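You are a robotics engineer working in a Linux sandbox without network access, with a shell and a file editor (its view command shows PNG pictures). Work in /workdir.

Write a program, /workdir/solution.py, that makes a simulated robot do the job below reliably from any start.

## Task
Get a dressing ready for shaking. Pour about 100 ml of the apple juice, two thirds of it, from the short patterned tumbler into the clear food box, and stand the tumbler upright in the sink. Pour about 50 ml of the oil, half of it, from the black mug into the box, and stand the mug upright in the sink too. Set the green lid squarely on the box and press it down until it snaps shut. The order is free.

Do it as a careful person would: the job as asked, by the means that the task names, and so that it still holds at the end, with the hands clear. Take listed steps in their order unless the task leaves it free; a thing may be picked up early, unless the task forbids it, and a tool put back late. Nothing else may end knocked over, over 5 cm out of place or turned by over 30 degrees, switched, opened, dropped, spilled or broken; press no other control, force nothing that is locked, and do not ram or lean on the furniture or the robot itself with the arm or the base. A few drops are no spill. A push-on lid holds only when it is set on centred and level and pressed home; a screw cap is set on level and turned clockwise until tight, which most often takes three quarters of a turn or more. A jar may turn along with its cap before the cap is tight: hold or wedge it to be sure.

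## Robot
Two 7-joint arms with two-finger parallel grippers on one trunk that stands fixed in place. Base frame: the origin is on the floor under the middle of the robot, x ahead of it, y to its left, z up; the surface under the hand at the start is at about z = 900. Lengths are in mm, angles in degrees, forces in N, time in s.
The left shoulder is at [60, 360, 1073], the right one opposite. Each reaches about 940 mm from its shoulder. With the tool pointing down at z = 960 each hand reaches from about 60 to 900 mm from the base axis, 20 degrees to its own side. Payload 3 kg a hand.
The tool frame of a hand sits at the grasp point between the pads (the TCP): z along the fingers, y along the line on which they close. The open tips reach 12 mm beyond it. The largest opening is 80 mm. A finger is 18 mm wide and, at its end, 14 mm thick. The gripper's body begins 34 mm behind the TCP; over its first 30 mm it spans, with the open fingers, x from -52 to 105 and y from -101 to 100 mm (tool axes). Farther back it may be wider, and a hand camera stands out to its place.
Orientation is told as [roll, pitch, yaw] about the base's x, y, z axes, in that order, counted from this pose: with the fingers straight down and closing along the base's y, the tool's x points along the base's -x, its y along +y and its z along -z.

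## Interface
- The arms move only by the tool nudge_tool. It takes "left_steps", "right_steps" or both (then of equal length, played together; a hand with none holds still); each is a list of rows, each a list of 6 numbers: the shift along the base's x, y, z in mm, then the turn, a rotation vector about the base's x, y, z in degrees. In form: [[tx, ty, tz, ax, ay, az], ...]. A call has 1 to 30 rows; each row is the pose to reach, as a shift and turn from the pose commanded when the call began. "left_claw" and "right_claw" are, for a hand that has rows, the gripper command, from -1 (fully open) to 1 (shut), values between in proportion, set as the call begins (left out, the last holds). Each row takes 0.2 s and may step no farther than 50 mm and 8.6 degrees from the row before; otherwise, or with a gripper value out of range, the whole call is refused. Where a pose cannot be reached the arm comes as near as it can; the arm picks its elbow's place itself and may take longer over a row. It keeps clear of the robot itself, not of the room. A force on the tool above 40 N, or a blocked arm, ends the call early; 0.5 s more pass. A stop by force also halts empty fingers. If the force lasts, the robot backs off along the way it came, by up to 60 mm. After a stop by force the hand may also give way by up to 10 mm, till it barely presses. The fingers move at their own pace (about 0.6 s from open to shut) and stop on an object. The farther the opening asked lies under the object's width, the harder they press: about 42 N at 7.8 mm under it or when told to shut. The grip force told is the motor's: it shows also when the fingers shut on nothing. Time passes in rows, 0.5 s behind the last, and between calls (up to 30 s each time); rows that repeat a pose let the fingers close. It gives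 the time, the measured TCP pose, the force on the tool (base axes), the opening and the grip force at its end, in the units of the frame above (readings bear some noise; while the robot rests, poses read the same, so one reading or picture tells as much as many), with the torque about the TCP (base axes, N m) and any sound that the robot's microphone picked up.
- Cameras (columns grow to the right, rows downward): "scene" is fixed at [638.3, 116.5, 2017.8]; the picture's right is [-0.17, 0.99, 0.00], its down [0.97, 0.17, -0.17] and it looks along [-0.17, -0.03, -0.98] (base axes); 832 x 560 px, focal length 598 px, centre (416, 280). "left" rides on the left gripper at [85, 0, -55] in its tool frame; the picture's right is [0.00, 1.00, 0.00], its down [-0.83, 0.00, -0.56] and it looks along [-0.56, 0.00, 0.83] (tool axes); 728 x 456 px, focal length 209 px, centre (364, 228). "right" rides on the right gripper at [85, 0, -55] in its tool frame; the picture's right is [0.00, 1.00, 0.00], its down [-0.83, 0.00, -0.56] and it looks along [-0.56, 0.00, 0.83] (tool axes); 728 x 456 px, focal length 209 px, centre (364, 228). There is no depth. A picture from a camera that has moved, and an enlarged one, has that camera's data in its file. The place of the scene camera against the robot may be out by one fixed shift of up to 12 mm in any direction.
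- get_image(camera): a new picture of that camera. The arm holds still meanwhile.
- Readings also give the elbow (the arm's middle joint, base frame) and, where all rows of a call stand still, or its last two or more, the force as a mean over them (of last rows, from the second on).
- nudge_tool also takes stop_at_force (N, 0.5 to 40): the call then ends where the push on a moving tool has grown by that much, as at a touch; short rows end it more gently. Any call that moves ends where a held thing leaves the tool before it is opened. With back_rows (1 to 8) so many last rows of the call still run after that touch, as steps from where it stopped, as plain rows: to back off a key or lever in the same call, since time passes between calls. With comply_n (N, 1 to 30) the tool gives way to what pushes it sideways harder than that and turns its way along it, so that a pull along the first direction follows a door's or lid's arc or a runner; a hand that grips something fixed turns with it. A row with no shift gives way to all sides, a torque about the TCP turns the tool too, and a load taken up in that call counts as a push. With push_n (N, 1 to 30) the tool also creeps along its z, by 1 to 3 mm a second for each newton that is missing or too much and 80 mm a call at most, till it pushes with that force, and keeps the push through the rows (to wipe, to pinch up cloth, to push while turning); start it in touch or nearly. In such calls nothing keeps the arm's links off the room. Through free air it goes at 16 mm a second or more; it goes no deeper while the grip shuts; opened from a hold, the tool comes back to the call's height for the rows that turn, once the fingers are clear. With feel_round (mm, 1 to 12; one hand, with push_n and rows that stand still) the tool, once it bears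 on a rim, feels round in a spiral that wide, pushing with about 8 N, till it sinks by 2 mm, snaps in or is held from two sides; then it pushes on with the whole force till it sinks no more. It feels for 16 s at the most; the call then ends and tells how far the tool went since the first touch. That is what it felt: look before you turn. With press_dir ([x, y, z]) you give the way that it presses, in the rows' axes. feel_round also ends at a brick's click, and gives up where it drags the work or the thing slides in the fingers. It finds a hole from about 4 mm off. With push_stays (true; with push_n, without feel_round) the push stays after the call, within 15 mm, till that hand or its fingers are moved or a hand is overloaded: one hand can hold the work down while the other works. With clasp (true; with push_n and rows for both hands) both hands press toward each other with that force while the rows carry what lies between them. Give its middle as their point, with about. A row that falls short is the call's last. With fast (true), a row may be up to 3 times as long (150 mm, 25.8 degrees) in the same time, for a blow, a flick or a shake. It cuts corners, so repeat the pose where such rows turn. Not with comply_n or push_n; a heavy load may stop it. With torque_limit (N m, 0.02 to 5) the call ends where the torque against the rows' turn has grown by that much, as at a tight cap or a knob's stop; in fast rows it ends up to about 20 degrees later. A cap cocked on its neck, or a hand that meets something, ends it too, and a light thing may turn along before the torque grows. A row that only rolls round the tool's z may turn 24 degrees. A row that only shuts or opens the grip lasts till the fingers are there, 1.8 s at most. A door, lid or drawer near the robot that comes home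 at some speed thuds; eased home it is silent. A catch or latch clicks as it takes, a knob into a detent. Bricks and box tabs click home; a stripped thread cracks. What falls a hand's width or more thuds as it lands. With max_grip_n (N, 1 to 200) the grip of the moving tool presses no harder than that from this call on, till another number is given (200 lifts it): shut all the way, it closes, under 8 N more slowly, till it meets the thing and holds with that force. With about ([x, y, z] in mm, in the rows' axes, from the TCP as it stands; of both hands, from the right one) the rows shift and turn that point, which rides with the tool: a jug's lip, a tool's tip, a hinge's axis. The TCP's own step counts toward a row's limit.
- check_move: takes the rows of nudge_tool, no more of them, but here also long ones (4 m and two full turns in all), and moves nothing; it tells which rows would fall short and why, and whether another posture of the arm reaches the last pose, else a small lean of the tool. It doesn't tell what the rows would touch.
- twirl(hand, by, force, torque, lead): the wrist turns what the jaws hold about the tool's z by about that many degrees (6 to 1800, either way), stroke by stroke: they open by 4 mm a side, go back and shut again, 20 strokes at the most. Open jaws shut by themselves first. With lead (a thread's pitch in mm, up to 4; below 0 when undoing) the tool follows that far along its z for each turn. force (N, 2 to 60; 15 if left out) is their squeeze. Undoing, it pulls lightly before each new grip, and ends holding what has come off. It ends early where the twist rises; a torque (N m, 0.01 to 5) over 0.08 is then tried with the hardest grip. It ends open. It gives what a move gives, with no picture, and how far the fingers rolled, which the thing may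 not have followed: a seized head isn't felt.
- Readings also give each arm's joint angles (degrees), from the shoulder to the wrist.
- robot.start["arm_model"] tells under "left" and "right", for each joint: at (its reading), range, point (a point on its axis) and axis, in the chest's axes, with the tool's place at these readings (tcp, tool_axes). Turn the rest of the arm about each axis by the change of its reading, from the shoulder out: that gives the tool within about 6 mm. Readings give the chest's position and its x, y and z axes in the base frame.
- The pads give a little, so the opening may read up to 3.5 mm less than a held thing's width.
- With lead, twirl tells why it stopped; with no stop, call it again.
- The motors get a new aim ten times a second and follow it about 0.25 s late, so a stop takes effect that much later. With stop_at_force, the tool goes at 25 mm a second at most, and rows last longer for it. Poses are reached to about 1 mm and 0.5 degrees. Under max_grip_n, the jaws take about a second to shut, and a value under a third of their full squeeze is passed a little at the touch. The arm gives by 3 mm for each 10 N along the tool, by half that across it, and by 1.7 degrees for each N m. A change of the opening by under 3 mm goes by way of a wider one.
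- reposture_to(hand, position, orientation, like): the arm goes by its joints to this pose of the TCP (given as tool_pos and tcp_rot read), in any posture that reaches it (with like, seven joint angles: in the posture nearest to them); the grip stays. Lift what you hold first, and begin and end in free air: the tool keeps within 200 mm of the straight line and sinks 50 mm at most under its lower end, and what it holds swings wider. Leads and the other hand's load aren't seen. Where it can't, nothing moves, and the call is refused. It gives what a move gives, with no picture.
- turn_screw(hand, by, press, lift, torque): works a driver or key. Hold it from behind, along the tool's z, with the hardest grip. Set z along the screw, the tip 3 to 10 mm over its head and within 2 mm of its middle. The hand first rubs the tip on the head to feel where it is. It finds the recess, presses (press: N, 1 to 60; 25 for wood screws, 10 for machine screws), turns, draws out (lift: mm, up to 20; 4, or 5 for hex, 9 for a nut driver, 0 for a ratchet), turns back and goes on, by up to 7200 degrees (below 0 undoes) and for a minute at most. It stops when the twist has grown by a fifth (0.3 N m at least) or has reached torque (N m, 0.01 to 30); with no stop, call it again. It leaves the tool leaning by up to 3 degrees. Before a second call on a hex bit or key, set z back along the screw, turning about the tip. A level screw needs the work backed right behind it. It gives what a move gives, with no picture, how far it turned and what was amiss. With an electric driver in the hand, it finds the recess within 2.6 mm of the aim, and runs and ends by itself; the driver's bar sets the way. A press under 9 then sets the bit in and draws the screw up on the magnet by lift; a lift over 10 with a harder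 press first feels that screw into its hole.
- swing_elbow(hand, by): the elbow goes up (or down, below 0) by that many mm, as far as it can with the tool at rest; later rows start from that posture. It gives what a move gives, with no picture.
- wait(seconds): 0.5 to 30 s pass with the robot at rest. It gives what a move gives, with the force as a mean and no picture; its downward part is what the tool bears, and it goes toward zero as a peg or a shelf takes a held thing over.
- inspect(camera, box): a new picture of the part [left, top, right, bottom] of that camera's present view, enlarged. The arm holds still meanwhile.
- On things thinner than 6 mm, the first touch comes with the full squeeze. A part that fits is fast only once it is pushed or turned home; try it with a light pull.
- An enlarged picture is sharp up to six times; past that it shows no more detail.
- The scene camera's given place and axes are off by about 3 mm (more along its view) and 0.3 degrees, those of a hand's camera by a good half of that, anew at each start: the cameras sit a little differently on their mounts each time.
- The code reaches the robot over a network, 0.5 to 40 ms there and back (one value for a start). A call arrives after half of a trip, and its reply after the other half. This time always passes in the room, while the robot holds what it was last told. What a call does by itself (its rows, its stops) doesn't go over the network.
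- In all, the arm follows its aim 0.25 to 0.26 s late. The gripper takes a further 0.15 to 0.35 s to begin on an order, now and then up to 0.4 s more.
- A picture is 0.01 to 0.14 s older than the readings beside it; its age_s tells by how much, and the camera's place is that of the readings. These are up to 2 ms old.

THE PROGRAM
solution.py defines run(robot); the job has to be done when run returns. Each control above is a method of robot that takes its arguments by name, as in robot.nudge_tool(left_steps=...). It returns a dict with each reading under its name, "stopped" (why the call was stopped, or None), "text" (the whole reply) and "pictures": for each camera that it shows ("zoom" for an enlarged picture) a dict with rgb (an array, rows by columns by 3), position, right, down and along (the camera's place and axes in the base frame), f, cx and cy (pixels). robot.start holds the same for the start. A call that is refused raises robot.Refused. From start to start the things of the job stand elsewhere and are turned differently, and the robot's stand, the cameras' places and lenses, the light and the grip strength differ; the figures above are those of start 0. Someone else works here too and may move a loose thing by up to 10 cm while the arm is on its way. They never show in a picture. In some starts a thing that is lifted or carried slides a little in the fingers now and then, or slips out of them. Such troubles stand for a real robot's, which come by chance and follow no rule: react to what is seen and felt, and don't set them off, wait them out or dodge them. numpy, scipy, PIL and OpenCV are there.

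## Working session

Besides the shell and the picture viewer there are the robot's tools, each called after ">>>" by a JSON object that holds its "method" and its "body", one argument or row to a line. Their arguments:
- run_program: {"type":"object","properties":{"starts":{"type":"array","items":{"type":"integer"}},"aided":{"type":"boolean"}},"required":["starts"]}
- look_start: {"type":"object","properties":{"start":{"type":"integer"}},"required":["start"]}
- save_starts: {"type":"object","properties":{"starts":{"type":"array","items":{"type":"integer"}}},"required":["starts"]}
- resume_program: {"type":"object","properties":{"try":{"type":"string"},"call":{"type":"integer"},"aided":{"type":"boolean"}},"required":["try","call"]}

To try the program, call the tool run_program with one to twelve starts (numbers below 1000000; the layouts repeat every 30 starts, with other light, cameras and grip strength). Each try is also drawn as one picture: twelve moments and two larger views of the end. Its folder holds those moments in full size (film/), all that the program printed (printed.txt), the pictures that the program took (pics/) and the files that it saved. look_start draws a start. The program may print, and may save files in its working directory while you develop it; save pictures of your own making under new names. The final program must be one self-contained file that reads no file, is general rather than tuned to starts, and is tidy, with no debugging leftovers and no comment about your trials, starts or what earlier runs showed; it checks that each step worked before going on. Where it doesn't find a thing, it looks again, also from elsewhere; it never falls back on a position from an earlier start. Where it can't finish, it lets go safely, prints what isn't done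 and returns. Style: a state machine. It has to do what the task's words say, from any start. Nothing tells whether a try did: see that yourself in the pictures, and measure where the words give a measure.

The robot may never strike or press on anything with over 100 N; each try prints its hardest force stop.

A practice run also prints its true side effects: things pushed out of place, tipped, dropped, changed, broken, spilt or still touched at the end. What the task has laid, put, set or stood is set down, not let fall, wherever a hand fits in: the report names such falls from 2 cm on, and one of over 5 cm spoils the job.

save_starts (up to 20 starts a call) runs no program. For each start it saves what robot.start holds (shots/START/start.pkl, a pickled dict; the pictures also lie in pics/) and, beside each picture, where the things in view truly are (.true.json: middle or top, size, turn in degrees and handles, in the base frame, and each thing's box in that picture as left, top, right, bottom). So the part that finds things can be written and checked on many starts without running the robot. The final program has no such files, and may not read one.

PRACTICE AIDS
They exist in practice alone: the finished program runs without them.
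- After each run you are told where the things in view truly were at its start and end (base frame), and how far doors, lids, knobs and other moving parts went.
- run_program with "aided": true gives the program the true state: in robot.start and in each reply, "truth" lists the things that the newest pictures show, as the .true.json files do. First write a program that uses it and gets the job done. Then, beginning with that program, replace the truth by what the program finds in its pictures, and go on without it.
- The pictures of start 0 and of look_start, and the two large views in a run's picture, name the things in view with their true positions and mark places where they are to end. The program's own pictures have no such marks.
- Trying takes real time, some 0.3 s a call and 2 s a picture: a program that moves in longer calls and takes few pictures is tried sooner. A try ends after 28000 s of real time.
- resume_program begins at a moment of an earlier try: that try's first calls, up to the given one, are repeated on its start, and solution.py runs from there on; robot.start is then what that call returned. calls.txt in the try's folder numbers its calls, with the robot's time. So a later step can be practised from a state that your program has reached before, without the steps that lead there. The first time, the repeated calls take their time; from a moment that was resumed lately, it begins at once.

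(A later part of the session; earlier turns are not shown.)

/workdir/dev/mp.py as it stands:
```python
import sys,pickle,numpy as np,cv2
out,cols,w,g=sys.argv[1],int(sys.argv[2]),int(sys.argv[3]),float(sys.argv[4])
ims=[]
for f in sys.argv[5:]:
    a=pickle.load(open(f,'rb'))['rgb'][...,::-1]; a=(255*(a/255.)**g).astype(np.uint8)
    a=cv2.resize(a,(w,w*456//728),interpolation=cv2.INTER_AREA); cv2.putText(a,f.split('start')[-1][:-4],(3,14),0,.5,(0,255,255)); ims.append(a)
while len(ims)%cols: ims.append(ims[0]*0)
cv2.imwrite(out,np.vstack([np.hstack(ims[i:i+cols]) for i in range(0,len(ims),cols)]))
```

```bash
cd /workdir; for s in 2 6; do echo "#### $s"; grep -E "STAGED|seen.* lid|moved|lidplan|turnplan|slide|==.*take_lid" runs/054_start$s/log.txt | cut -c1-210 | head -28; done; python dev/mp.py /tmp/m.png 4 360 0.8 $(ls runs/054_start2/*.pkl | tail -n +9 | head -16) $(ls runs/054_start6/*.pkl | tail -n +6 | head -8)
```

```text
#### 2
   seen 3 lid [ 487.1 -271.4] 89.0 score 0.63 900.0 err (array([-2.9, -0.4, -1. ]), 3)
== take_lid 8.6
   seen 4 lid [ 488.9 -271.4] 90.38 score 3.4 912.91 err (array([-1.1, -0.4,  0.4]), 3)
lidplan (LidPinch(side=1, sense=1), Place(xy=array([578.5, -80.6]), yaw=np.float64(85.5))) [122.   30.   44.6  55.   55.   42.8  50.1  42.2] [22.6 15.  15.6 28.  54.4 50.5 52.1 60.2]
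lidplan (LidPinch(side=1, sense=1), Place(xy=array([578.5, -80.6]), yaw=np.float64(85.5))) [70.5 59.6 70.5 55.  55.  42.8 50.1 42.2] [16.9 16.3 16.9 27.9 54.4 50.5 52.1 60.2]
STAGED DROP at [ 577.5 -134.9 1038.6   87.1   -1.5   -0.9]
== take_lid 42.4
   seen 9 lid [ 609.3 -141.8] 86.83 score 12.42 976.15 err (array([-1.7,  0.2, -0.2]), 11)
lidplan (LidPinch(side=1, sense=1), Place(xy=array([578.5, -80.6]), yaw=np.float64(85.5))) [66.4  3.6 11.5 54.4 55.  42.8 50.1 42.2] [42.2 38.8 39.1 46.2 54.4 50.5 52.1 60.2]
lidplan (LidPinch(side=1, sense=1), Place(xy=array([578.5, -80.6]), yaw=np.float64(85.5))) [46.3 43.4 46.3 54.4 55.  42.8 50.1 42.2] [41.  40.8 41.  46.2 54.4 50.5 52.1 60.2]
STAGED DROP at [ 614.1  -92.7 1037.5   86.1   -6.7   -0. ]
== take_lid 65.3
   seen 14 lid [ 630.5 -104.3] 95.8 score 17.16 979.63 err (array([-0.5,  0.7, -0.2]), 16)
lidplan (LidPinch(side=1, sense=1), Place(xy=array([578.5, -80.6]), yaw=np.float64(85.5))) [64.5  1.9  9.8 53.9 55.  42.8 50.1 42.2] [45.1 42.1 42.4 48.8 54.4 50.5 52.1 60.2]
   moved food box [582. -79. 930.] -> [567. -76. 930.] 86.0 tilt 0
   moved dish drainer [ 798. -127.  950.] -> [ 777. -124.  950.] -89.0 tilt 0
== take_lid 85.0
   seen 17 lid [ 585.1 -104.5] 96.66 score 23.42 973.5 err (array([-0.9,  0.5, -0.3]), 23)
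lidplan (LidPinch(side=1, sense=1), Place(xy=array([578.5, -80.6]), yaw=np.float64(85.5))) [65.4 -0.6  5.9 54.5 55.  42.8 50.1 42.2] [36.8 38.8 38.9 45.4 54.4 50.5 52.1 60.1]
   moved food box [567. -76. 930.] -> [541. -23. 930.] 67.0 tilt 0
== take_lid 102.8
   seen 20 lid [554.7 -61.6] 77.38 score 14.88 964.09 err (array([-0.3, -0.6, -0.6]), 15)
lidplan (LidPinch(side=1, sense=1), Place(xy=array([578.5, -80.6]), yaw=np.float64(85.5))) [69.2 12.5 19.6 54.  55.  42.8 50.1 42.2] [50.5 49.9 50.3 53.7 54.4 50.5 52.1 60.2]
lidplan (LidPinch(side=1, sense=1), Place(xy=array([578.5, -80.6]), yaw=np.float64(85.5))) [55.3 53.3 55.3 54.  55.  42.8 50.1 42.2] [52.9 52.8 52.9 53.6 54.4 50.5 52.1 60.2]
   moved food box [541. -23. 930.] -> [543. -22. 930.] 67.0 tilt 0
lidplan (LidPinch(side=1, sense=1), Place(xy=array([543.7, -23.4]), yaw=np.float64(68.1))) [55.  55.  55.  55.  55.  56.4 59.7 57.5] [53.6 53.6 53.6 53.9 57.9 54.  56.  56.6]
   seen 25 lid [654.6 -41.2] 68.03 score 0.62 2.87 err (array([-0.4,  0.8,  0. ]), 2)
   moved food box [543. -22. 930.] -> [544. -26. 930.] 66.0 tilt 0
#### 6
   seen 3 lid [ 487.1 -369.9] 89.0 score 0.63 900.0 err (array([-2.9,  1.1, -1. ]), 3)
== take_lid 8.8
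   seen 4 lid [ 489.8 -371.4] 90.21 score 3.58 913.57 err (array([-0.2, -0.4,  0.2]), 3)
lidplan (LidPinch(side=1, sense=1), Place(xy=array([ 479.1, -152.1]), yaw=np.float64(88.8))) [112.9  30.   44.6  64.1  72.   88.8  93.9  70. ] [21.7 13.9 14.5 23.9 31.4 26.9 28.2 33.8]
lidplan (LidPinch(side=1, sense=1), Place(xy=array([ 479.1, -152.1]), yaw=np.float64(88.8))) [70.5 59.7 70.5 64.1 72.  88.8 93.9 70. ] [15.9 15.3 15.9 24.  31.4 26.9 28.2 33.8]
STAGED DROP at [ 518.7 -198.7 1039.9   89.2   -1.2   -0.8]
== take_lid 42.0
   seen 9 lid [ 542.1 -232.7] 89.4 score 33.46 945.1 err (array([-0.9, -0.7, -0.6]), 33)
lidplan (LidPinch(side=1, sense=1), Place(xy=array([ 479.1, -152.1]), yaw=np.float64(88.8))) [61.3 -6.2  2.3 64.1 72.  88.8 93.9 70. ] [52.9 49.9 50.4 51.  31.4 26.9 28.2 33.8]
== take_lid 50.7
   seen 12 lid [ 541.9 -232.3] 89.27 score 32.45 944.63 err (array([-1.1, -0.3, -0.7]), 33)
lidplan (LidPinch(side=1, sense=1), Place(xy=array([ 479.1, -152.1]), yaw=np.float64(88.8))) [62.7 -5.5  3.  64.1 72.  88.8 93.9 70. ] [53.  49.1 49.5 50.8 31.4 26.9 28.2 33.8]
== take_lid 58.1
   seen 15 lid [ 541.8 -232.1] 89.29 score 32.54 944.71 err (array([-1.2, -0.1, -0.7]), 33)
lidplan (LidPinch(side=1, sense=1), Place(xy=array([ 479.1, -152.1]), yaw=np.float64(88.8))) [62.6 -5.5  3.  64.1 72.  88.8 93.9 70. ] [53.1 49.2 49.6 50.8 31.4 26.9 28.2 33.8]
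== take_lid 65.1
   seen 18 lid [ 542.1 -232.1] 89.29 score 32.57 944.81 err (array([-0.9, -0.1, -0.7]), 33)
lidplan (LidPinch(side=1, sense=1), Place(xy=array([ 479.1, -152.1]), yaw=np.float64(88.8))) [62.5 -5.5  3.  64.1 72.  88.8 93.9 70. ] [53.1 49.2 49.7 50.8 31.4 26.9 28.2 33.8]
== take_lid 72.1
   seen 21 lid [ 542.1 -231.8] 89.29 score 32.51 944.65 err (array([-0.9,  0.2, -0.7]), 33)
lidplan (LidPinch(side=1, sense=1), Place(xy=array([ 479.1, -152.1]), yaw=np.float64(88.8))) [62.5 -5.6  2.9 64.1 72.  88.8 93.9 70. ] [53.2 49.3 49.7 50.9 31.4 26.9 28.2 33.8]
== take_lid 79.5
   seen 24 lid [ 541.9 -232.3] 89.29 score 32.52 944.64 err (array([-1.1, -0.3, -0.7]), 33)
lidplan (LidPinch(side=1, sense=1), Place(xy=array([ 479.1, -152.1]), yaw=np.float64(88.8))) [62.6 -5.6  3.  64.1 72.  88.8 93.9 70. ] [53.1 49.1 49.6 50.8 31.4 26.9 28.2 33.8]
== take_lid 87.0
   seen 27 lid [ 542.1 -232.1] 89.29 score 32.53 944.65 err (array([-0.9, -0.1, -0.7]), 33)
lidplan (LidPinch(side=1, sense=1), Place(xy=array([ 479.1, -152.1]), yaw=np.float64(88.8))) [62.6 -5.6  2.9 64.1 72.  88.8 93.9 70. ] [53.1 49.2 49.6 50.8 31.4 26.9 28.2 33.8]
== take_lid 94.3
```

View /tmp/m.png

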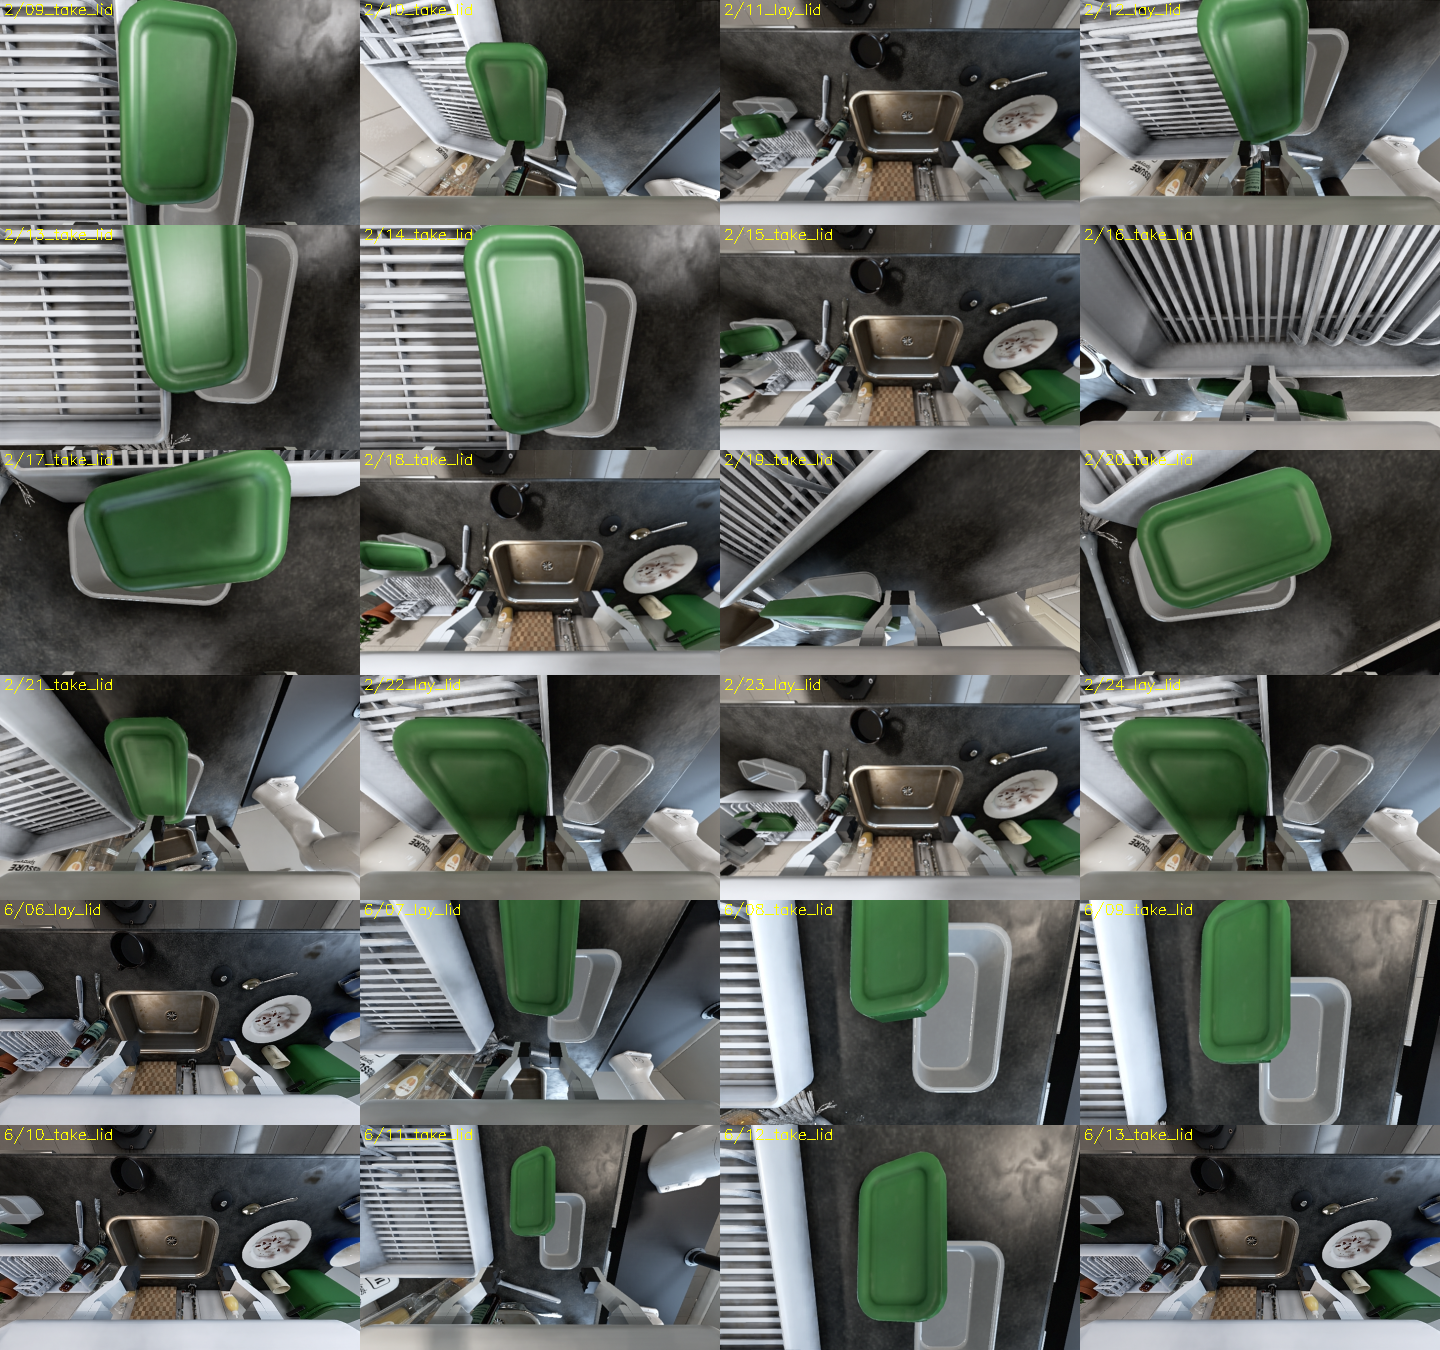

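```bash
cd /workdir; ls; cp runs/051_start84/solution.py solution.py; wc -l src/*; cat build.sh
```

```text
__pycache__
build.sh
dev
log.txt
pics
runs
shots
solution.py
src
start0
   172 src/a_geom.py
   220 src/b_vision.py
   634 src/c_plan.py
   548 src/d_job.py
   115 src/dbg.py
    89 src/x_aided1.py
    93 src/x_aided2.py
    88 src/x_aided3.py
  1959 total
#!/bin/bash
# build.sh MODE : dev build;  build.sh final : strips the dev lines
cd /workdir/src
if [ "$1" = final ]; then cat a_geom.py b_vision.py c_plan.py d_job.py | grep -v '# DEV$' > ../solution.py
else (cat a_geom.py b_vision.py c_plan.py; echo "MODE='$1'"; cat dbg.py d_job.py) > ../solution.py; fi
python -m py_compile ../solution.py && (python -m pyflakes ../solution.py 2>/dev/null; wc -l ../solution.py)
```

```bash
cd /workdir; cat src/d_job.py
```

```text
# ----------------------------------------------------------------------------------- the job

# Hand, pose, and the middle of the stretch of counter that its camera shows from there.
LOOKOUTS = [("right", (440, -280, 1240, 0, 0, 15), (480, -220)),
            ("left", (440, 400, 1240, 0, 0, 15), (550, 400)),
            ("left", (570, 90, 1240, 0, 0, 0), (720, -20))]
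PARKED = {"left": (450, 430, 1220, 0, 0, 0), "right": (330, -640, 1280, 0, 0, 0)}
CAMERA_HEIGHT = {"tumbler": 1270, "mug": 1215, "box": 1215, "lid": 1170}
ROUND_ABOUT = np.array([(0, 0), (-90, 0), (0, 130), (0, -130), (90, 0)])
LID_SEATED = BOX_TOP + 22.0  # fingertips press the middle of a seated lid with the TCP under this height
TRIES = 8


class Job:
    """The state machine: each state is a method that returns the next state."""

    def __init__(self, robot):
        self.robot = robot
        self.arms = {name: Arm(robot, name) for name in PARKED}
        self.left, self.right = self.arms["left"], self.arms["right"]
        self.room = Room()
        self.leads = {}  # for each thing, the spots where it may be
        self.waiting = [TUMBLER, MUG]
        self.cup = self.tipping = None
        self.hold = self.lid_pinch = None  # how the left hand holds a cup, and the right one the lid
        self.lid_spot = None  # where the survey found the lid
        self.turnover = None  # set while an upside-down lid is being righted
        self.taken_from = None  # the pose at which the held thing was gripped
        self.tab = UP  # the way that the lid's tab pointed when it was last held
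        self.corners = []  # of the lid on the box, yet to be nudged
        self.full = {}  # grams borne before any pouring
        self.poured = {TUMBLER: 0.0, MUG: 0.0}
        self.failures = 0
        self.failed_pours = []
        self.to_do = ["pour the juice", "stand the tumbler in the sink", "pour the oil",
                      "stand the mug in the sink", "snap the lid on"]

    def run(self):
        state = self.survey
        state = first_state(self)  # DEV
        while state:
            stage(self, state)  # DEV
            try:
                state = state()
            except (Trouble, self.robot.Refused) as trouble:
                print(f"{state.__name__}: {trouble}")
                state = self.after_trouble(state)
        print("Not done: " + ", ".join(self.to_do) if self.to_do else "All done.")

    def tick_off(self, step):
        if step in self.to_do:
            self.to_do.remove(step)

    def park(self, arm):
        goal = np.array(PARKED[arm.name], float)
        if np.abs(arm.pose - goal).max() > 5 and not arm.reach(self.room, [goal]):
            arm.rise(goal[2])
            arm.unwind(goal[:3].tolist())

    # Looking

    def looks(self, name):
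        return tumbler_looks(self.poured[TUMBLER]) if name == "tumbler" else LOOKS[name]

    def spot(self, view, name, centre, reach=125):
        """Where the picture shows the thing, on the counter or (a cup) in the sink; else None."""
        looks, room = self.looks(name), self.room
        lid = sight_lid(view, centre) if name == "lid" else None
        if lid:
            return lid.place
        for foot in (COUNTER, SINK_FLOOR) if name in ("tumbler", "mug") else (COUNTER,):
            for place, score in locate([view], looks, centre, reach, foot, count=2):
                seen(self, name, place, score, foot)  # DEV
                unmoved = name == "box" and distance(place.xy, room.places[name].xy) < 10
                possible = room.on_open_counter(place.xy) if foot == COUNTER else room.foot(place) == foot
                if possible and score >= looks.sure * (0.75 if unmoved else 1):
                    return place
        return None

    def stands(self, view, name, within):
        """Whether the picture shows the thing where the room has it."""
        looks, place = self.looks(name), self.room.places[name]
        found, score = locate([view], looks, place.xy, 2 * within, self.room.foot(place))[0]
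        seen(self, name, found, score, "stands")  # DEV
        return score >= 0.6 * looks.sure and distance(found.xy, place.xy) < within

    def find(self, arm, name):
        """Looks down on each lead, then round about. Returns a close picture of the thing."""
        for centre in [lead + shift for shift in ROUND_ABOUT for lead in self.leads[name]]:
            for _ in range(3):
                if not arm.reach(self.room, arm.camera_over(np.r_[centre, CAMERA_HEIGHT[name]]), opening=80):
                    break
                view = arm.picture(zoomed=True)
                place = self.spot(view, name, centre)
                if place is None:
                    break
                self.room.places[name], self.leads[name] = place, [place.xy]
                if distance(place.xy, centre) < 40:
                    return view
                centre = place.xy
        raise Trouble(f"the {name} is nowhere to be seen")

    def survey(self):
        """Finds the fixtures, and leads for the loose things; a second time from other spots."""
        shift = np.array([(0, 0, 0), (-70, 50, 30), (50, -50, 30), (-40, -60, 60)][self.failures % 4])
        views = []
        for hand, pose, field in LOOKOUTS:
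            arm = self.arms[hand]
            arm.move([shifted(np.array(pose, float), shift)], opening=80)
            views.append((arm.picture(), field + shift[:2]))
            if arm is self.right:
                self.park(arm)
        self.room = Room()
        for name in ("sink", "drainer", "box", "lid", "mug", "tumbler"):
            found = [(score, place) for view, field in views
                     for place, score in locate([view], self.looks(name), field, 280, count=3)
                     if score > 0.75 * LOOKS[name].sure and self.room.on_open_counter(place.xy)]
            if not found:
                raise Trouble(f"the {name} is nowhere to be seen")
            found.sort(key=lambda pair: -pair[0])
            self.room.places[name] = found[0][1]
            self.leads[name] = [place.xy for _, place in found[:4]]
            seen(self, name, found[0][1], found[0][0], COUNTER)  # DEV
        self.lid_spot = self.leads["lid"][0]
        return self.next_thing

    def note_neighbours(self, view, centre):
        """Adds the bottles and glasses round the centre to the room, and corrects the drainer."""
        places = self.room.places
        for kind in ("bottle", "glass"):
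            for place, score in reversed(locate([view], LOOKS[kind], centre, 190, count=3)):
                seen(self, kind, place, score, COUNTER)  # DEV
                if score >= LOOKS[kind].sure and distance(place.xy, centre) > 60:
                    known = [name for name in places
                             if name.startswith(kind) and distance(places[name].xy, place.xy) < 58]
                    places[known[0] if known else f"{kind} {len(places)}"] = place
        place, score = locate([view], LOOKS["drainer"], places["drainer"].xy, 70)[0]
        seen(self, "drainer", place, score, COUNTER)  # DEV
        if score >= LOOKS["drainer"].sure:
            places["drainer"] = place

    def find_handle(self, view):
        mug, arm = self.room.places["mug"], self.left
        evidence = handle_evidence(view, mug.xy)
        for shift in ROUND_ABOUT[1:] * 0.4:
            angles = 1.5 * np.arange(len(evidence))
            mug.yaw = angles[np.argmax(evidence)]
            log("handle", mug.yaw, evidence.max() / evidence[np.abs(wrap(angles - mug.yaw)) > 30].max())  # DEV
            if evidence.max() > 1.5 * evidence[np.abs(wrap(angles - mug.yaw)) > 30].max():
                return
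            if arm.reach(self.room, arm.camera_over(np.r_[mug.xy + shift, CAMERA_HEIGHT["mug"]])):
                evidence = evidence + handle_evidence(arm.picture(zoomed=True), mug.xy)
        raise Trouble("the mug's handle is not to be made out")

    def next_thing(self):
        self.failures, self.failed_pours = 0, []
        self.cup = self.waiting.pop(0) if self.waiting else None
        if self.cup:
            return self.take_cup
        if any(step.startswith("pour") for step in self.to_do):
            return self.finish
        return self.take_lid

    # The cups

    def take_cup(self):
        arm, room, cup = self.left, self.room, self.cup
        view = self.find(arm, cup.name)
        place = room.places[cup.name]
        if room.foot(place) == SINK_FLOOR and f"pour the {cup.liquid}" not in self.to_do:
            self.tick_off(f"stand the {cup.name} in the sink")
            return self.next_thing
        if cup is MUG:
            self.find_handle(view)
        else:
            self.note_neighbours(arm.picture(), place.xy)
        hold = plan_pinch(arm, room, cup)
        grip = hold.standing(arm, place.xy, room.foot(place))
        for way in ([at_height(arm.pose, 1150), at_height(grip, 1150)], [shifted(grip, 50 * UP)]):
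            arm.move(way, opening=24)
            if not self.stands(arm.picture(), cup.name, 12):
                raise Trouble(f"the {cup.name} is no longer where it was")
        if arm.feel(grip, 6):
            raise Trouble(f"the fingers met something on their way to the {cup.name}")
        arm.grip(0)
        self.hold, self.taken_from = hold, arm.pose
        if not self.holds_cup():
            raise Trouble(f"the fingers missed the {cup.name}'s wall")
        del room.places[cup.name]
        arm.move([shifted(arm.pose, 25 * UP)], speed=80)
        return self.aim if f"pour the {cup.liquid}" in self.to_do else self.stand_in_sink

    def aim(self):
        """Looks at the box afresh and brings the cup over it, ready to pour."""
        arm, room, hold = self.left, self.room, self.hold
        _, route = plan_pour(arm, room, hold, self.failed_pours)
        for shift, z in [(0, 1068)] + [(0.7 * shift, 1125) for shift in ROUND_ABOUT]:
            xy = room.places["box"].xy + shift
            views = [hold.viewing(arm, xy, z, spin) for spin in range(0, 360, 30)]
            if arm.reach(room, views, hold.spheres(), then=route[-1], speed=150, spin=35):
                found = self.spot(arm.picture(), "box", xy)
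                if found:
                    room.places["box"] = found
                    self.tipping, route = plan_pour(arm, room, hold, self.failed_pours)
                    arm.move(route, speed=150, spin=30)
                    return self.pour
        raise Trouble("the box is nowhere to be seen")

    def weigh_cup(self):
        grams = self.left.weigh(self.cup.weighing)
        if not self.holds_cup():
            raise Trouble(f"the {self.cup.name} has left the fingers")
        return grams

    def check_box(self):
        """The cup may hide the box by now, so only seeing it somewhere else counts."""
        box = self.room.places["box"]
        found, score = locate([self.left.picture()], LOOKS["box"], box.xy, 125)[0]
        seen(self, "box", found, score, "CHECK")  # DEV
        if score > 0.8 * LOOKS["box"].sure and distance(found.xy, box.xy) > 15:
            raise Trouble("the box is no longer where it was")

    def pour(self):
        """Tips the cup farther each time, and weighs it in between."""
        arm, cup = self.left, self.cup
        if cup in self.full:
            self.poured[cup] = (self.full[cup] - self.weigh_cup()) / cup.density
        else:
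            self.full[cup] = (self.weigh_cup() + self.weigh_cup()) / 2
        if not self.failures:
            self.check_box()
        tilt = cup.tilt - 9
        while self.poured[cup] < 0.93 * cup.dose:
            if tilt > 100:
                raise Trouble(f"no more {cup.liquid} comes out")
            tipping = np.r_[np.arange(30, tilt - 14, 6), np.linspace(tilt - 14, tilt, 5), np.full(20, tilt)]
            for tilts in (tipping, np.linspace(tilt, Pour.READY, 12)[1:]):
                stopped = arm.play(self.tipping.poses(arm, tilts))
                if stopped:
                    self.failed_pours.append(self.tipping)
                    raise Trouble(f"the pour was cut short: {stopped}")
            self.poured[cup] = (self.full[cup] - self.weigh_cup()) / cup.density
            log("POURED", cup.name, tilt, self.poured[cup], "full", self.full[cup])  # DEV
            tilt += np.clip(0.92 * (cup.dose - self.poured[cup]) / cup.ml_per_degree, 1, 10)
        print(f"Poured {self.poured[cup]:.0f} ml of {cup.liquid}.")
        self.tick_off(f"pour the {cup.liquid}")
        return self.stand_in_sink

    def stand_in_sink(self):
        arm, room, cup = self.left, self.room, self.cup
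        place, route = plan_set_down(arm, room, self.hold)
        arm.move([*route[:-1], shifted(route[-1], 30 * UP)], speed=150, spin=35)
        if not arm.feel(shifted(route[-1], -20 * UP), 3, speed=15):
            raise Trouble(f"the {cup.name} did not meet the sink's floor")
        log("floor", arm.pose[2] - route[-1][2])  # DEV
        self.let_go(arm)
        room.places[cup.name], self.leads[cup.name] = place, [place.xy]
        arm.rise(COUNTER + 110)
        if not self.stands(arm.picture(), cup.name, 25):
            return self.take_cup
        self.tick_off(f"stand the {cup.name} in the sink")
        return self.next_thing

    def let_go(self, arm):
        arm.grip(24)
        if self.lid_pinch:
            self.tab = axes_of(arm.pose) @ self.lid_pinch.held.axes[:, 0]
        self.hold = self.lid_pinch = None
        arm.rise(arm.pose[2] + 45)

    # The lid

    def find_lid(self):
        """The lid's frame. Lying flat on the counter it rests on its tab, which raises that end."""
        view = self.find(self.right, "lid")
        lid = sight_lid(view, self.room.places["lid"].xy)
        if lid is None:
            raise Trouble("the lid's outline is not to be made out")
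        seen(self, "lid", lid.place, lid.tilt, lid.origin[2])  # DEV
        flat = lid.tilt < 8 and lid.origin[2] < COUNTER + 24
        if lid.axes[:, 0] @ (UP if flat else self.tab) < 0:
            lid = lid.turned(180 * UP)
        return lid.place.frame(LID_ON_COUNTER).turned([0, -2.7, 0]) if flat else lid

    def take_lid(self):
        """Pinches the lid by its border or, if it is upside down, by its skirt."""
        arm, room = self.right, self.room
        self.park(self.left)
        lid = self.find_lid()
        if lid.tilt < 4 and np.linalg.norm(lid.origin - room.places["box"].point(z=BOX_TOP)) < 10:
            return self.press_lid
        upright = lid.tilt < 90
        pinch = plan_lid(arm, room, LID_PINCHES, lid)[0] if upright else plan_turnover(arm, room, lid)
        if pinch is None or abs(lid.tilt - 90) < 35:
            free = self.draw_flat if lid.origin[2] > COUNTER + 25 else self.slide_out
            free(lid)
            raise Trouble("the lid could not be pinched as it lay")
        touch, out = pinch.taking(arm, lid), lid.axes[:, 2] * (1 if upright else -1)
        arm.travel(room, shifted(touch, 60 * out), ignore=["lid"], opening=30)
        again = sight_lid(arm.picture(), lid.origin[:2])
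        log("again", again and again.origin - lid.origin)  # DEV
        if again is None or distance(again.origin, lid.origin) > 10:
            raise Trouble("the lid is no longer where it was")
        met = arm.feel(shifted(touch, 15 * out), 3) or arm.feel(shifted(touch, -10 * out), 2, speed=10)
        log("met", met, (arm.pose - touch)[:3] @ out)  # DEV
        if not met or (arm.pose - touch)[:3] @ out > 8:
            if met and abs(lid.tilt - 90) < 70:
                arm.move([shifted(touch, 60 * out)], speed=80)
                self.draw_flat(lid)
            raise Trouble("the fingers did not meet the lid where they should")
        log("lid touch", (arm.pose - touch)[:3] @ out)  # DEV
        arm.move([shifted(arm.pose, -pinch.PRESS * out)])
        arm.grip(0)
        log("lid width", arm.width, pinch)  # DEV
        if not (7 < arm.width < 16 if upright else 1 < arm.width < 5):
            raise Trouble("the fingers missed the lid's edge")
        self.lid_pinch, self.turnover = (pinch, None) if upright else (None, pinch)
        self.taken_from = arm.pose
        del room.places["lid"]
        arm.move([shifted(arm.pose, (30 + 50 * np.linalg.norm(out[:2])) * UP)], speed=80)
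        return self.lay_lid if upright else self.pass_lid

    def draw_flat(self, lid):
        """Draws the top of a lid that leans or stands on its edge toward free counter, till it lies down."""
        arm, room = self.right, self.room
        top = max(lid.points([(0, 50, 0), (0, -50, 0), (86, 0, 0), (-86, 0, 0)]), key=lambda point: point[2])
        ways = np.outer((1, -1), heading(bearing(lid.axes[:, 2])))
        for way in ways:
            lying = lid.origin + 70 * way
            if room.on_open_counter(lying[:2]) and room.clearance(np.r_[lying, 15][None], ["lid"]) > 0:
                start = np.r_[top[:2], max(top[2], BOX_TOP + 22) + 45] - 35 * way
                behind = [arm.pose_for(start, turn(bearing(closing) * UP) @ FINGERS_DOWN) for closing in ways]
                if arm.reach(room, behind, opening=0) and not arm.feel(shifted(arm.pose, -50 * UP), 2):
                    arm.feel(shifted(arm.pose, 90 * way), 3)
                    self.leads["lid"] = [lying[:2]]
                return

    def slide_out(self, lid):
        """Slides a lid that lies hemmed in onto free counter, with shut fingers in its hollow."""
        arm = self.right
        start, shift = plan_slide(arm, self.room, lid, self.lid_spot)
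        arm.travel(self.room, shifted(start, 70 * UP), ignore=["lid"], opening=0)
        if arm.feel(shifted(start, 12 * UP), 3) or not arm.feel(at_height(start, COUNTER + 10), 2, speed=10):
            raise Trouble("the fingers did not meet the lid where they should")
        log("slide touch", arm.pose)  # DEV
        arm.move([shifted(arm.pose, -UP)])
        arm.feel(shifted(arm.pose, shift), 8)
        log("slide end", arm.pose)  # DEV
        self.leads["lid"] = [arm.pose[:2], lid.origin[:2]]

    def pass_lid(self):
        """Passes the lid, which is upside down, from the right hand to the left one."""
        left, right, turnover = self.left, self.right, self.turnover
        right.travel(self.room, turnover.offering(right), turnover.spheres(), low=True, speed=130)
        right.picture()  # DEV
        left.travel(self.room, drawn_back(turnover.MEETING, 60), opening=60)
        left.picture()  # DEV
        if left.feel(turnover.MEETING, 3):
            raise Trouble("the left fingers met something on their way to the lid")
        left.picture()  # DEV
        left.grip(0)
        left.picture(); log("corner width", left.width, left.read("wrist_force"))  # DEV
        if not self.holds_corner():
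            raise Trouble("the left fingers missed the lid")
        turnover.passed = True
        self.let_go(right)
        self.park(right)
        return self.right_lid

    def right_lid(self):
        """Rolls the lid over and lets it down on the counter, near where it first lay."""
        arm, turnover = self.left, self.turnover
        arm.picture()  # DEV
        load = lid_spheres(turnover.in_left_hand(self.right))
        goals = turnover.laying(arm, self.lid_spot)
        if not arm.reach(self.room, goals, load, ["counter"], short=30, speed=130):
            raise Trouble("no room to lay the lid down")
        arm.picture()  # DEV
        arm.feel(shifted(arm.pose, -45 * UP), 1.5, speed=15)
        arm.picture(); log("laid", arm.pose)  # DEV
        arm.grip(80)
        arm.picture()  # DEV
        self.turnover = None
        toward = heading(bearing(axes_of(arm.pose)[:, 2]))
        self.leads["lid"] = [(arm.pose[:3] + 55 * toward)[:2]]
        arm.move([shifted(arm.pose, -40 * toward)], speed=40)
        arm.picture()  # DEV
        return self.take_lid

    def lay_lid(self):
        """Measures box and lid in one picture, and lays the lid on the rim."""
        arm, room, pinch = self.right, self.room, self.lid_pinch
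        _, box = plan_lid(arm, room, [pinch])
        arm.travel(room, pinch.viewing(arm, box), pinch.spheres(), low=True, speed=130)
        view = arm.picture()
        found = self.spot(view, "box", box.xy)
        if found is None:
            return self.search_box
        room.places["box"] = found = Place(found.xy, box.yaw + wrap(found.yaw - box.yaw, 180))
        if distance(found.xy, box.xy) > 20 or abs(found.yaw - box.yaw) > 15:
            raise Trouble("the box is no longer where it was")
        tool = Frame.of(arm.measured())
        lid, share = fit_lid(view, tool @ pinch.held)
        seen(self, "lid", lid.place, share, lid.tilt)  # DEV
        if share < 0.3:
            raise Trouble("the lid's outline is not to be made out")
        goal = pinch.laying(arm, found, tool.inverse() @ lid)
        goal[3] = arm.pose[3] + wrap(goal[3] - arm.pose[3])
        arm.move([at_height(goal, arm.pose[2]), shifted(goal, 15 * UP)], speed=100)
        if not arm.feel(shifted(goal, -16 * UP), 1.5, speed=10):
            raise Trouble("the lid did not meet the box")
        log("lid set", arm.pose[2] - goal[2])  # DEV
        self.corners = [(1, pinch.side), (-1, -pinch.side), (1, -pinch.side), (-1, pinch.side)]
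        self.let_go(arm)
        arm.picture()  # DEV
        return self.seat_lid

    def search_box(self):
        """Puts the lid back, which frees the camera's view, and looks for the box from above."""
        self.put_back(self.right, self.lid_pinch)
        self.leads["box"] = [self.room.places["box"].xy]
        self.find(self.right, "box")
        raise Trouble("the box was not to be seen beside the lid")

    def seat_lid(self):
        """Nudges the overhanging corner inward, so that the far skirt drops over the rim."""
        arm, box = self.right, self.room.places["box"]
        outside, inside = nudge_poses(arm, box, *self.corners.pop(0), arm.pose[3])
        arm.move([shifted(outside, 45 * UP)], opening=0)
        if arm.feel(outside, 3):
            raise Trouble("the fingers met something beside the lid")
        arm.feel(inside, 5, speed=10)
        log("pushed", distance(arm.pose, inside), arm.heard_snap)  # DEV
        arm.move([outside, shifted(outside, 45 * UP)], speed=80)
        arm.picture()  # DEV
        return self.press_lid

    def press_lid(self):
        """Presses the middle of the lid till it snaps, harder if it lies seated but does not."""
        arm, box = self.right, self.room.places["box"]
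        over = np.r_[box.xy, BOX_TOP + 38, arm.pose[3], 0, 0]
        arm.move([at_height(over, arm.pose[2]), over], speed=100, opening=0)
        for force in (14, 21, 28):
            if not arm.feel(at_height(over, BOX_TOP + 2), force, speed=7.5):
                self.corners = []
                raise Trouble("there is no lid on the box")
            log("pressed", force, arm.pose[2], arm.heard_snap)  # DEV
            if arm.pose[2] > LID_SEATED:
                raise Trouble("the lid still rides on the rim")
            if arm.heard_snap:
                self.tick_off("snap the lid on")
                arm.rise(BOX_TOP + 60)
                arm.picture()  # DEV
                return self.finish
        raise Trouble("the lid does not snap")

    # Recovering and ending

    def holds_cup(self):
        return self.hold is not None and 2 < self.left.width < 10

    def holds_lid(self):
        return self.lid_pinch is not None and 7 < self.right.width < 16

    def holds_corner(self):
        return 8 < self.left.width < 28

    def after_trouble(self, state):
        self.left.picture(); self.right.picture()  # DEV
        self.failures += 1
        if state == self.finish:
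            return None
        if state == self.survey:
            return self.survey if self.failures < TRIES else self.finish
        if self.failures > TRIES + 4:
            return self.finish
        if self.cup:
            return self.recover_cup
        return self.recover_turnover if self.turnover else self.recover_lid

    def back_off(self, arm, name, was_held):
        """Opens the empty hand and raises it. What it has lost is sought under it first."""
        if was_held:
            self.leads[name] = [arm.pose[:2], *self.leads[name][:1]]
        self.let_go(arm)
        arm.rise(COUNTER + 200)

    def recover_cup(self):
        arm, cup = self.left, self.cup
        if not self.holds_cup():
            self.back_off(arm, cup.name, self.hold is not None)
            return self.take_cup if self.failures <= TRIES else self.next_thing
        upright = self.hold.righted(arm.pose)
        if np.abs(upright - arm.pose).max() > 10:
            arm.move([shifted(upright, 40 * UP)], speed=80, spin=25)
        if self.failures <= TRIES and f"pour the {cup.liquid}" in self.to_do:
            return self.aim
        if self.failures <= TRIES + 2:
            return self.stand_in_sink
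        self.put_back(arm, self.hold)
        self.room.places[cup.name] = Place(arm.pose[:2])
        return self.next_thing

    def recover_lid(self):
        arm = self.right
        if self.holds_lid():
            arm.rise(BOX_TOP + 85)
            if self.failures <= TRIES:
                return self.lay_lid
            self.put_back(arm, self.lid_pinch)
        if self.corners:
            arm.rise(BOX_TOP + 55)
            return self.seat_lid
        self.back_off(arm, "lid", self.lid_pinch is not None)
        return self.take_lid if self.failures <= TRIES else self.finish

    def recover_turnover(self):
        left, turnover = self.left, self.turnover
        if turnover.passed and self.holds_corner():
            if self.failures <= TRIES:
                left.rise(COUNTER + 200)
                return self.right_lid
            left.feel(at_height(left.pose, COUNTER), 2)
        self.leads["lid"].append(turnover.MEETING[:2])
        left.grip(80)
        left.move([drawn_back(left.pose, 70)], speed=80)
        self.park(left)
        if not turnover.passed:
            self.put_back(self.right, turnover)
        self.turnover = None
        return self.recover_lid

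    def put_back(self, arm, hold):
        """Sets the held thing down where it was taken from; straight below if there is no way there."""
        arm.reach(self.room, [shifted(self.taken_from, 35 * UP)], hold.spheres(), low=True, speed=130)
        arm.feel(at_height(arm.pose, self.taken_from[2] - 15), 3, speed=15)
        self.let_go(arm)

    def finish(self):
        for arm in self.arms.values():
            self.park(arm)
        return None


def run(robot):
    prepare(robot)  # DEV
    Job(robot).run()
```

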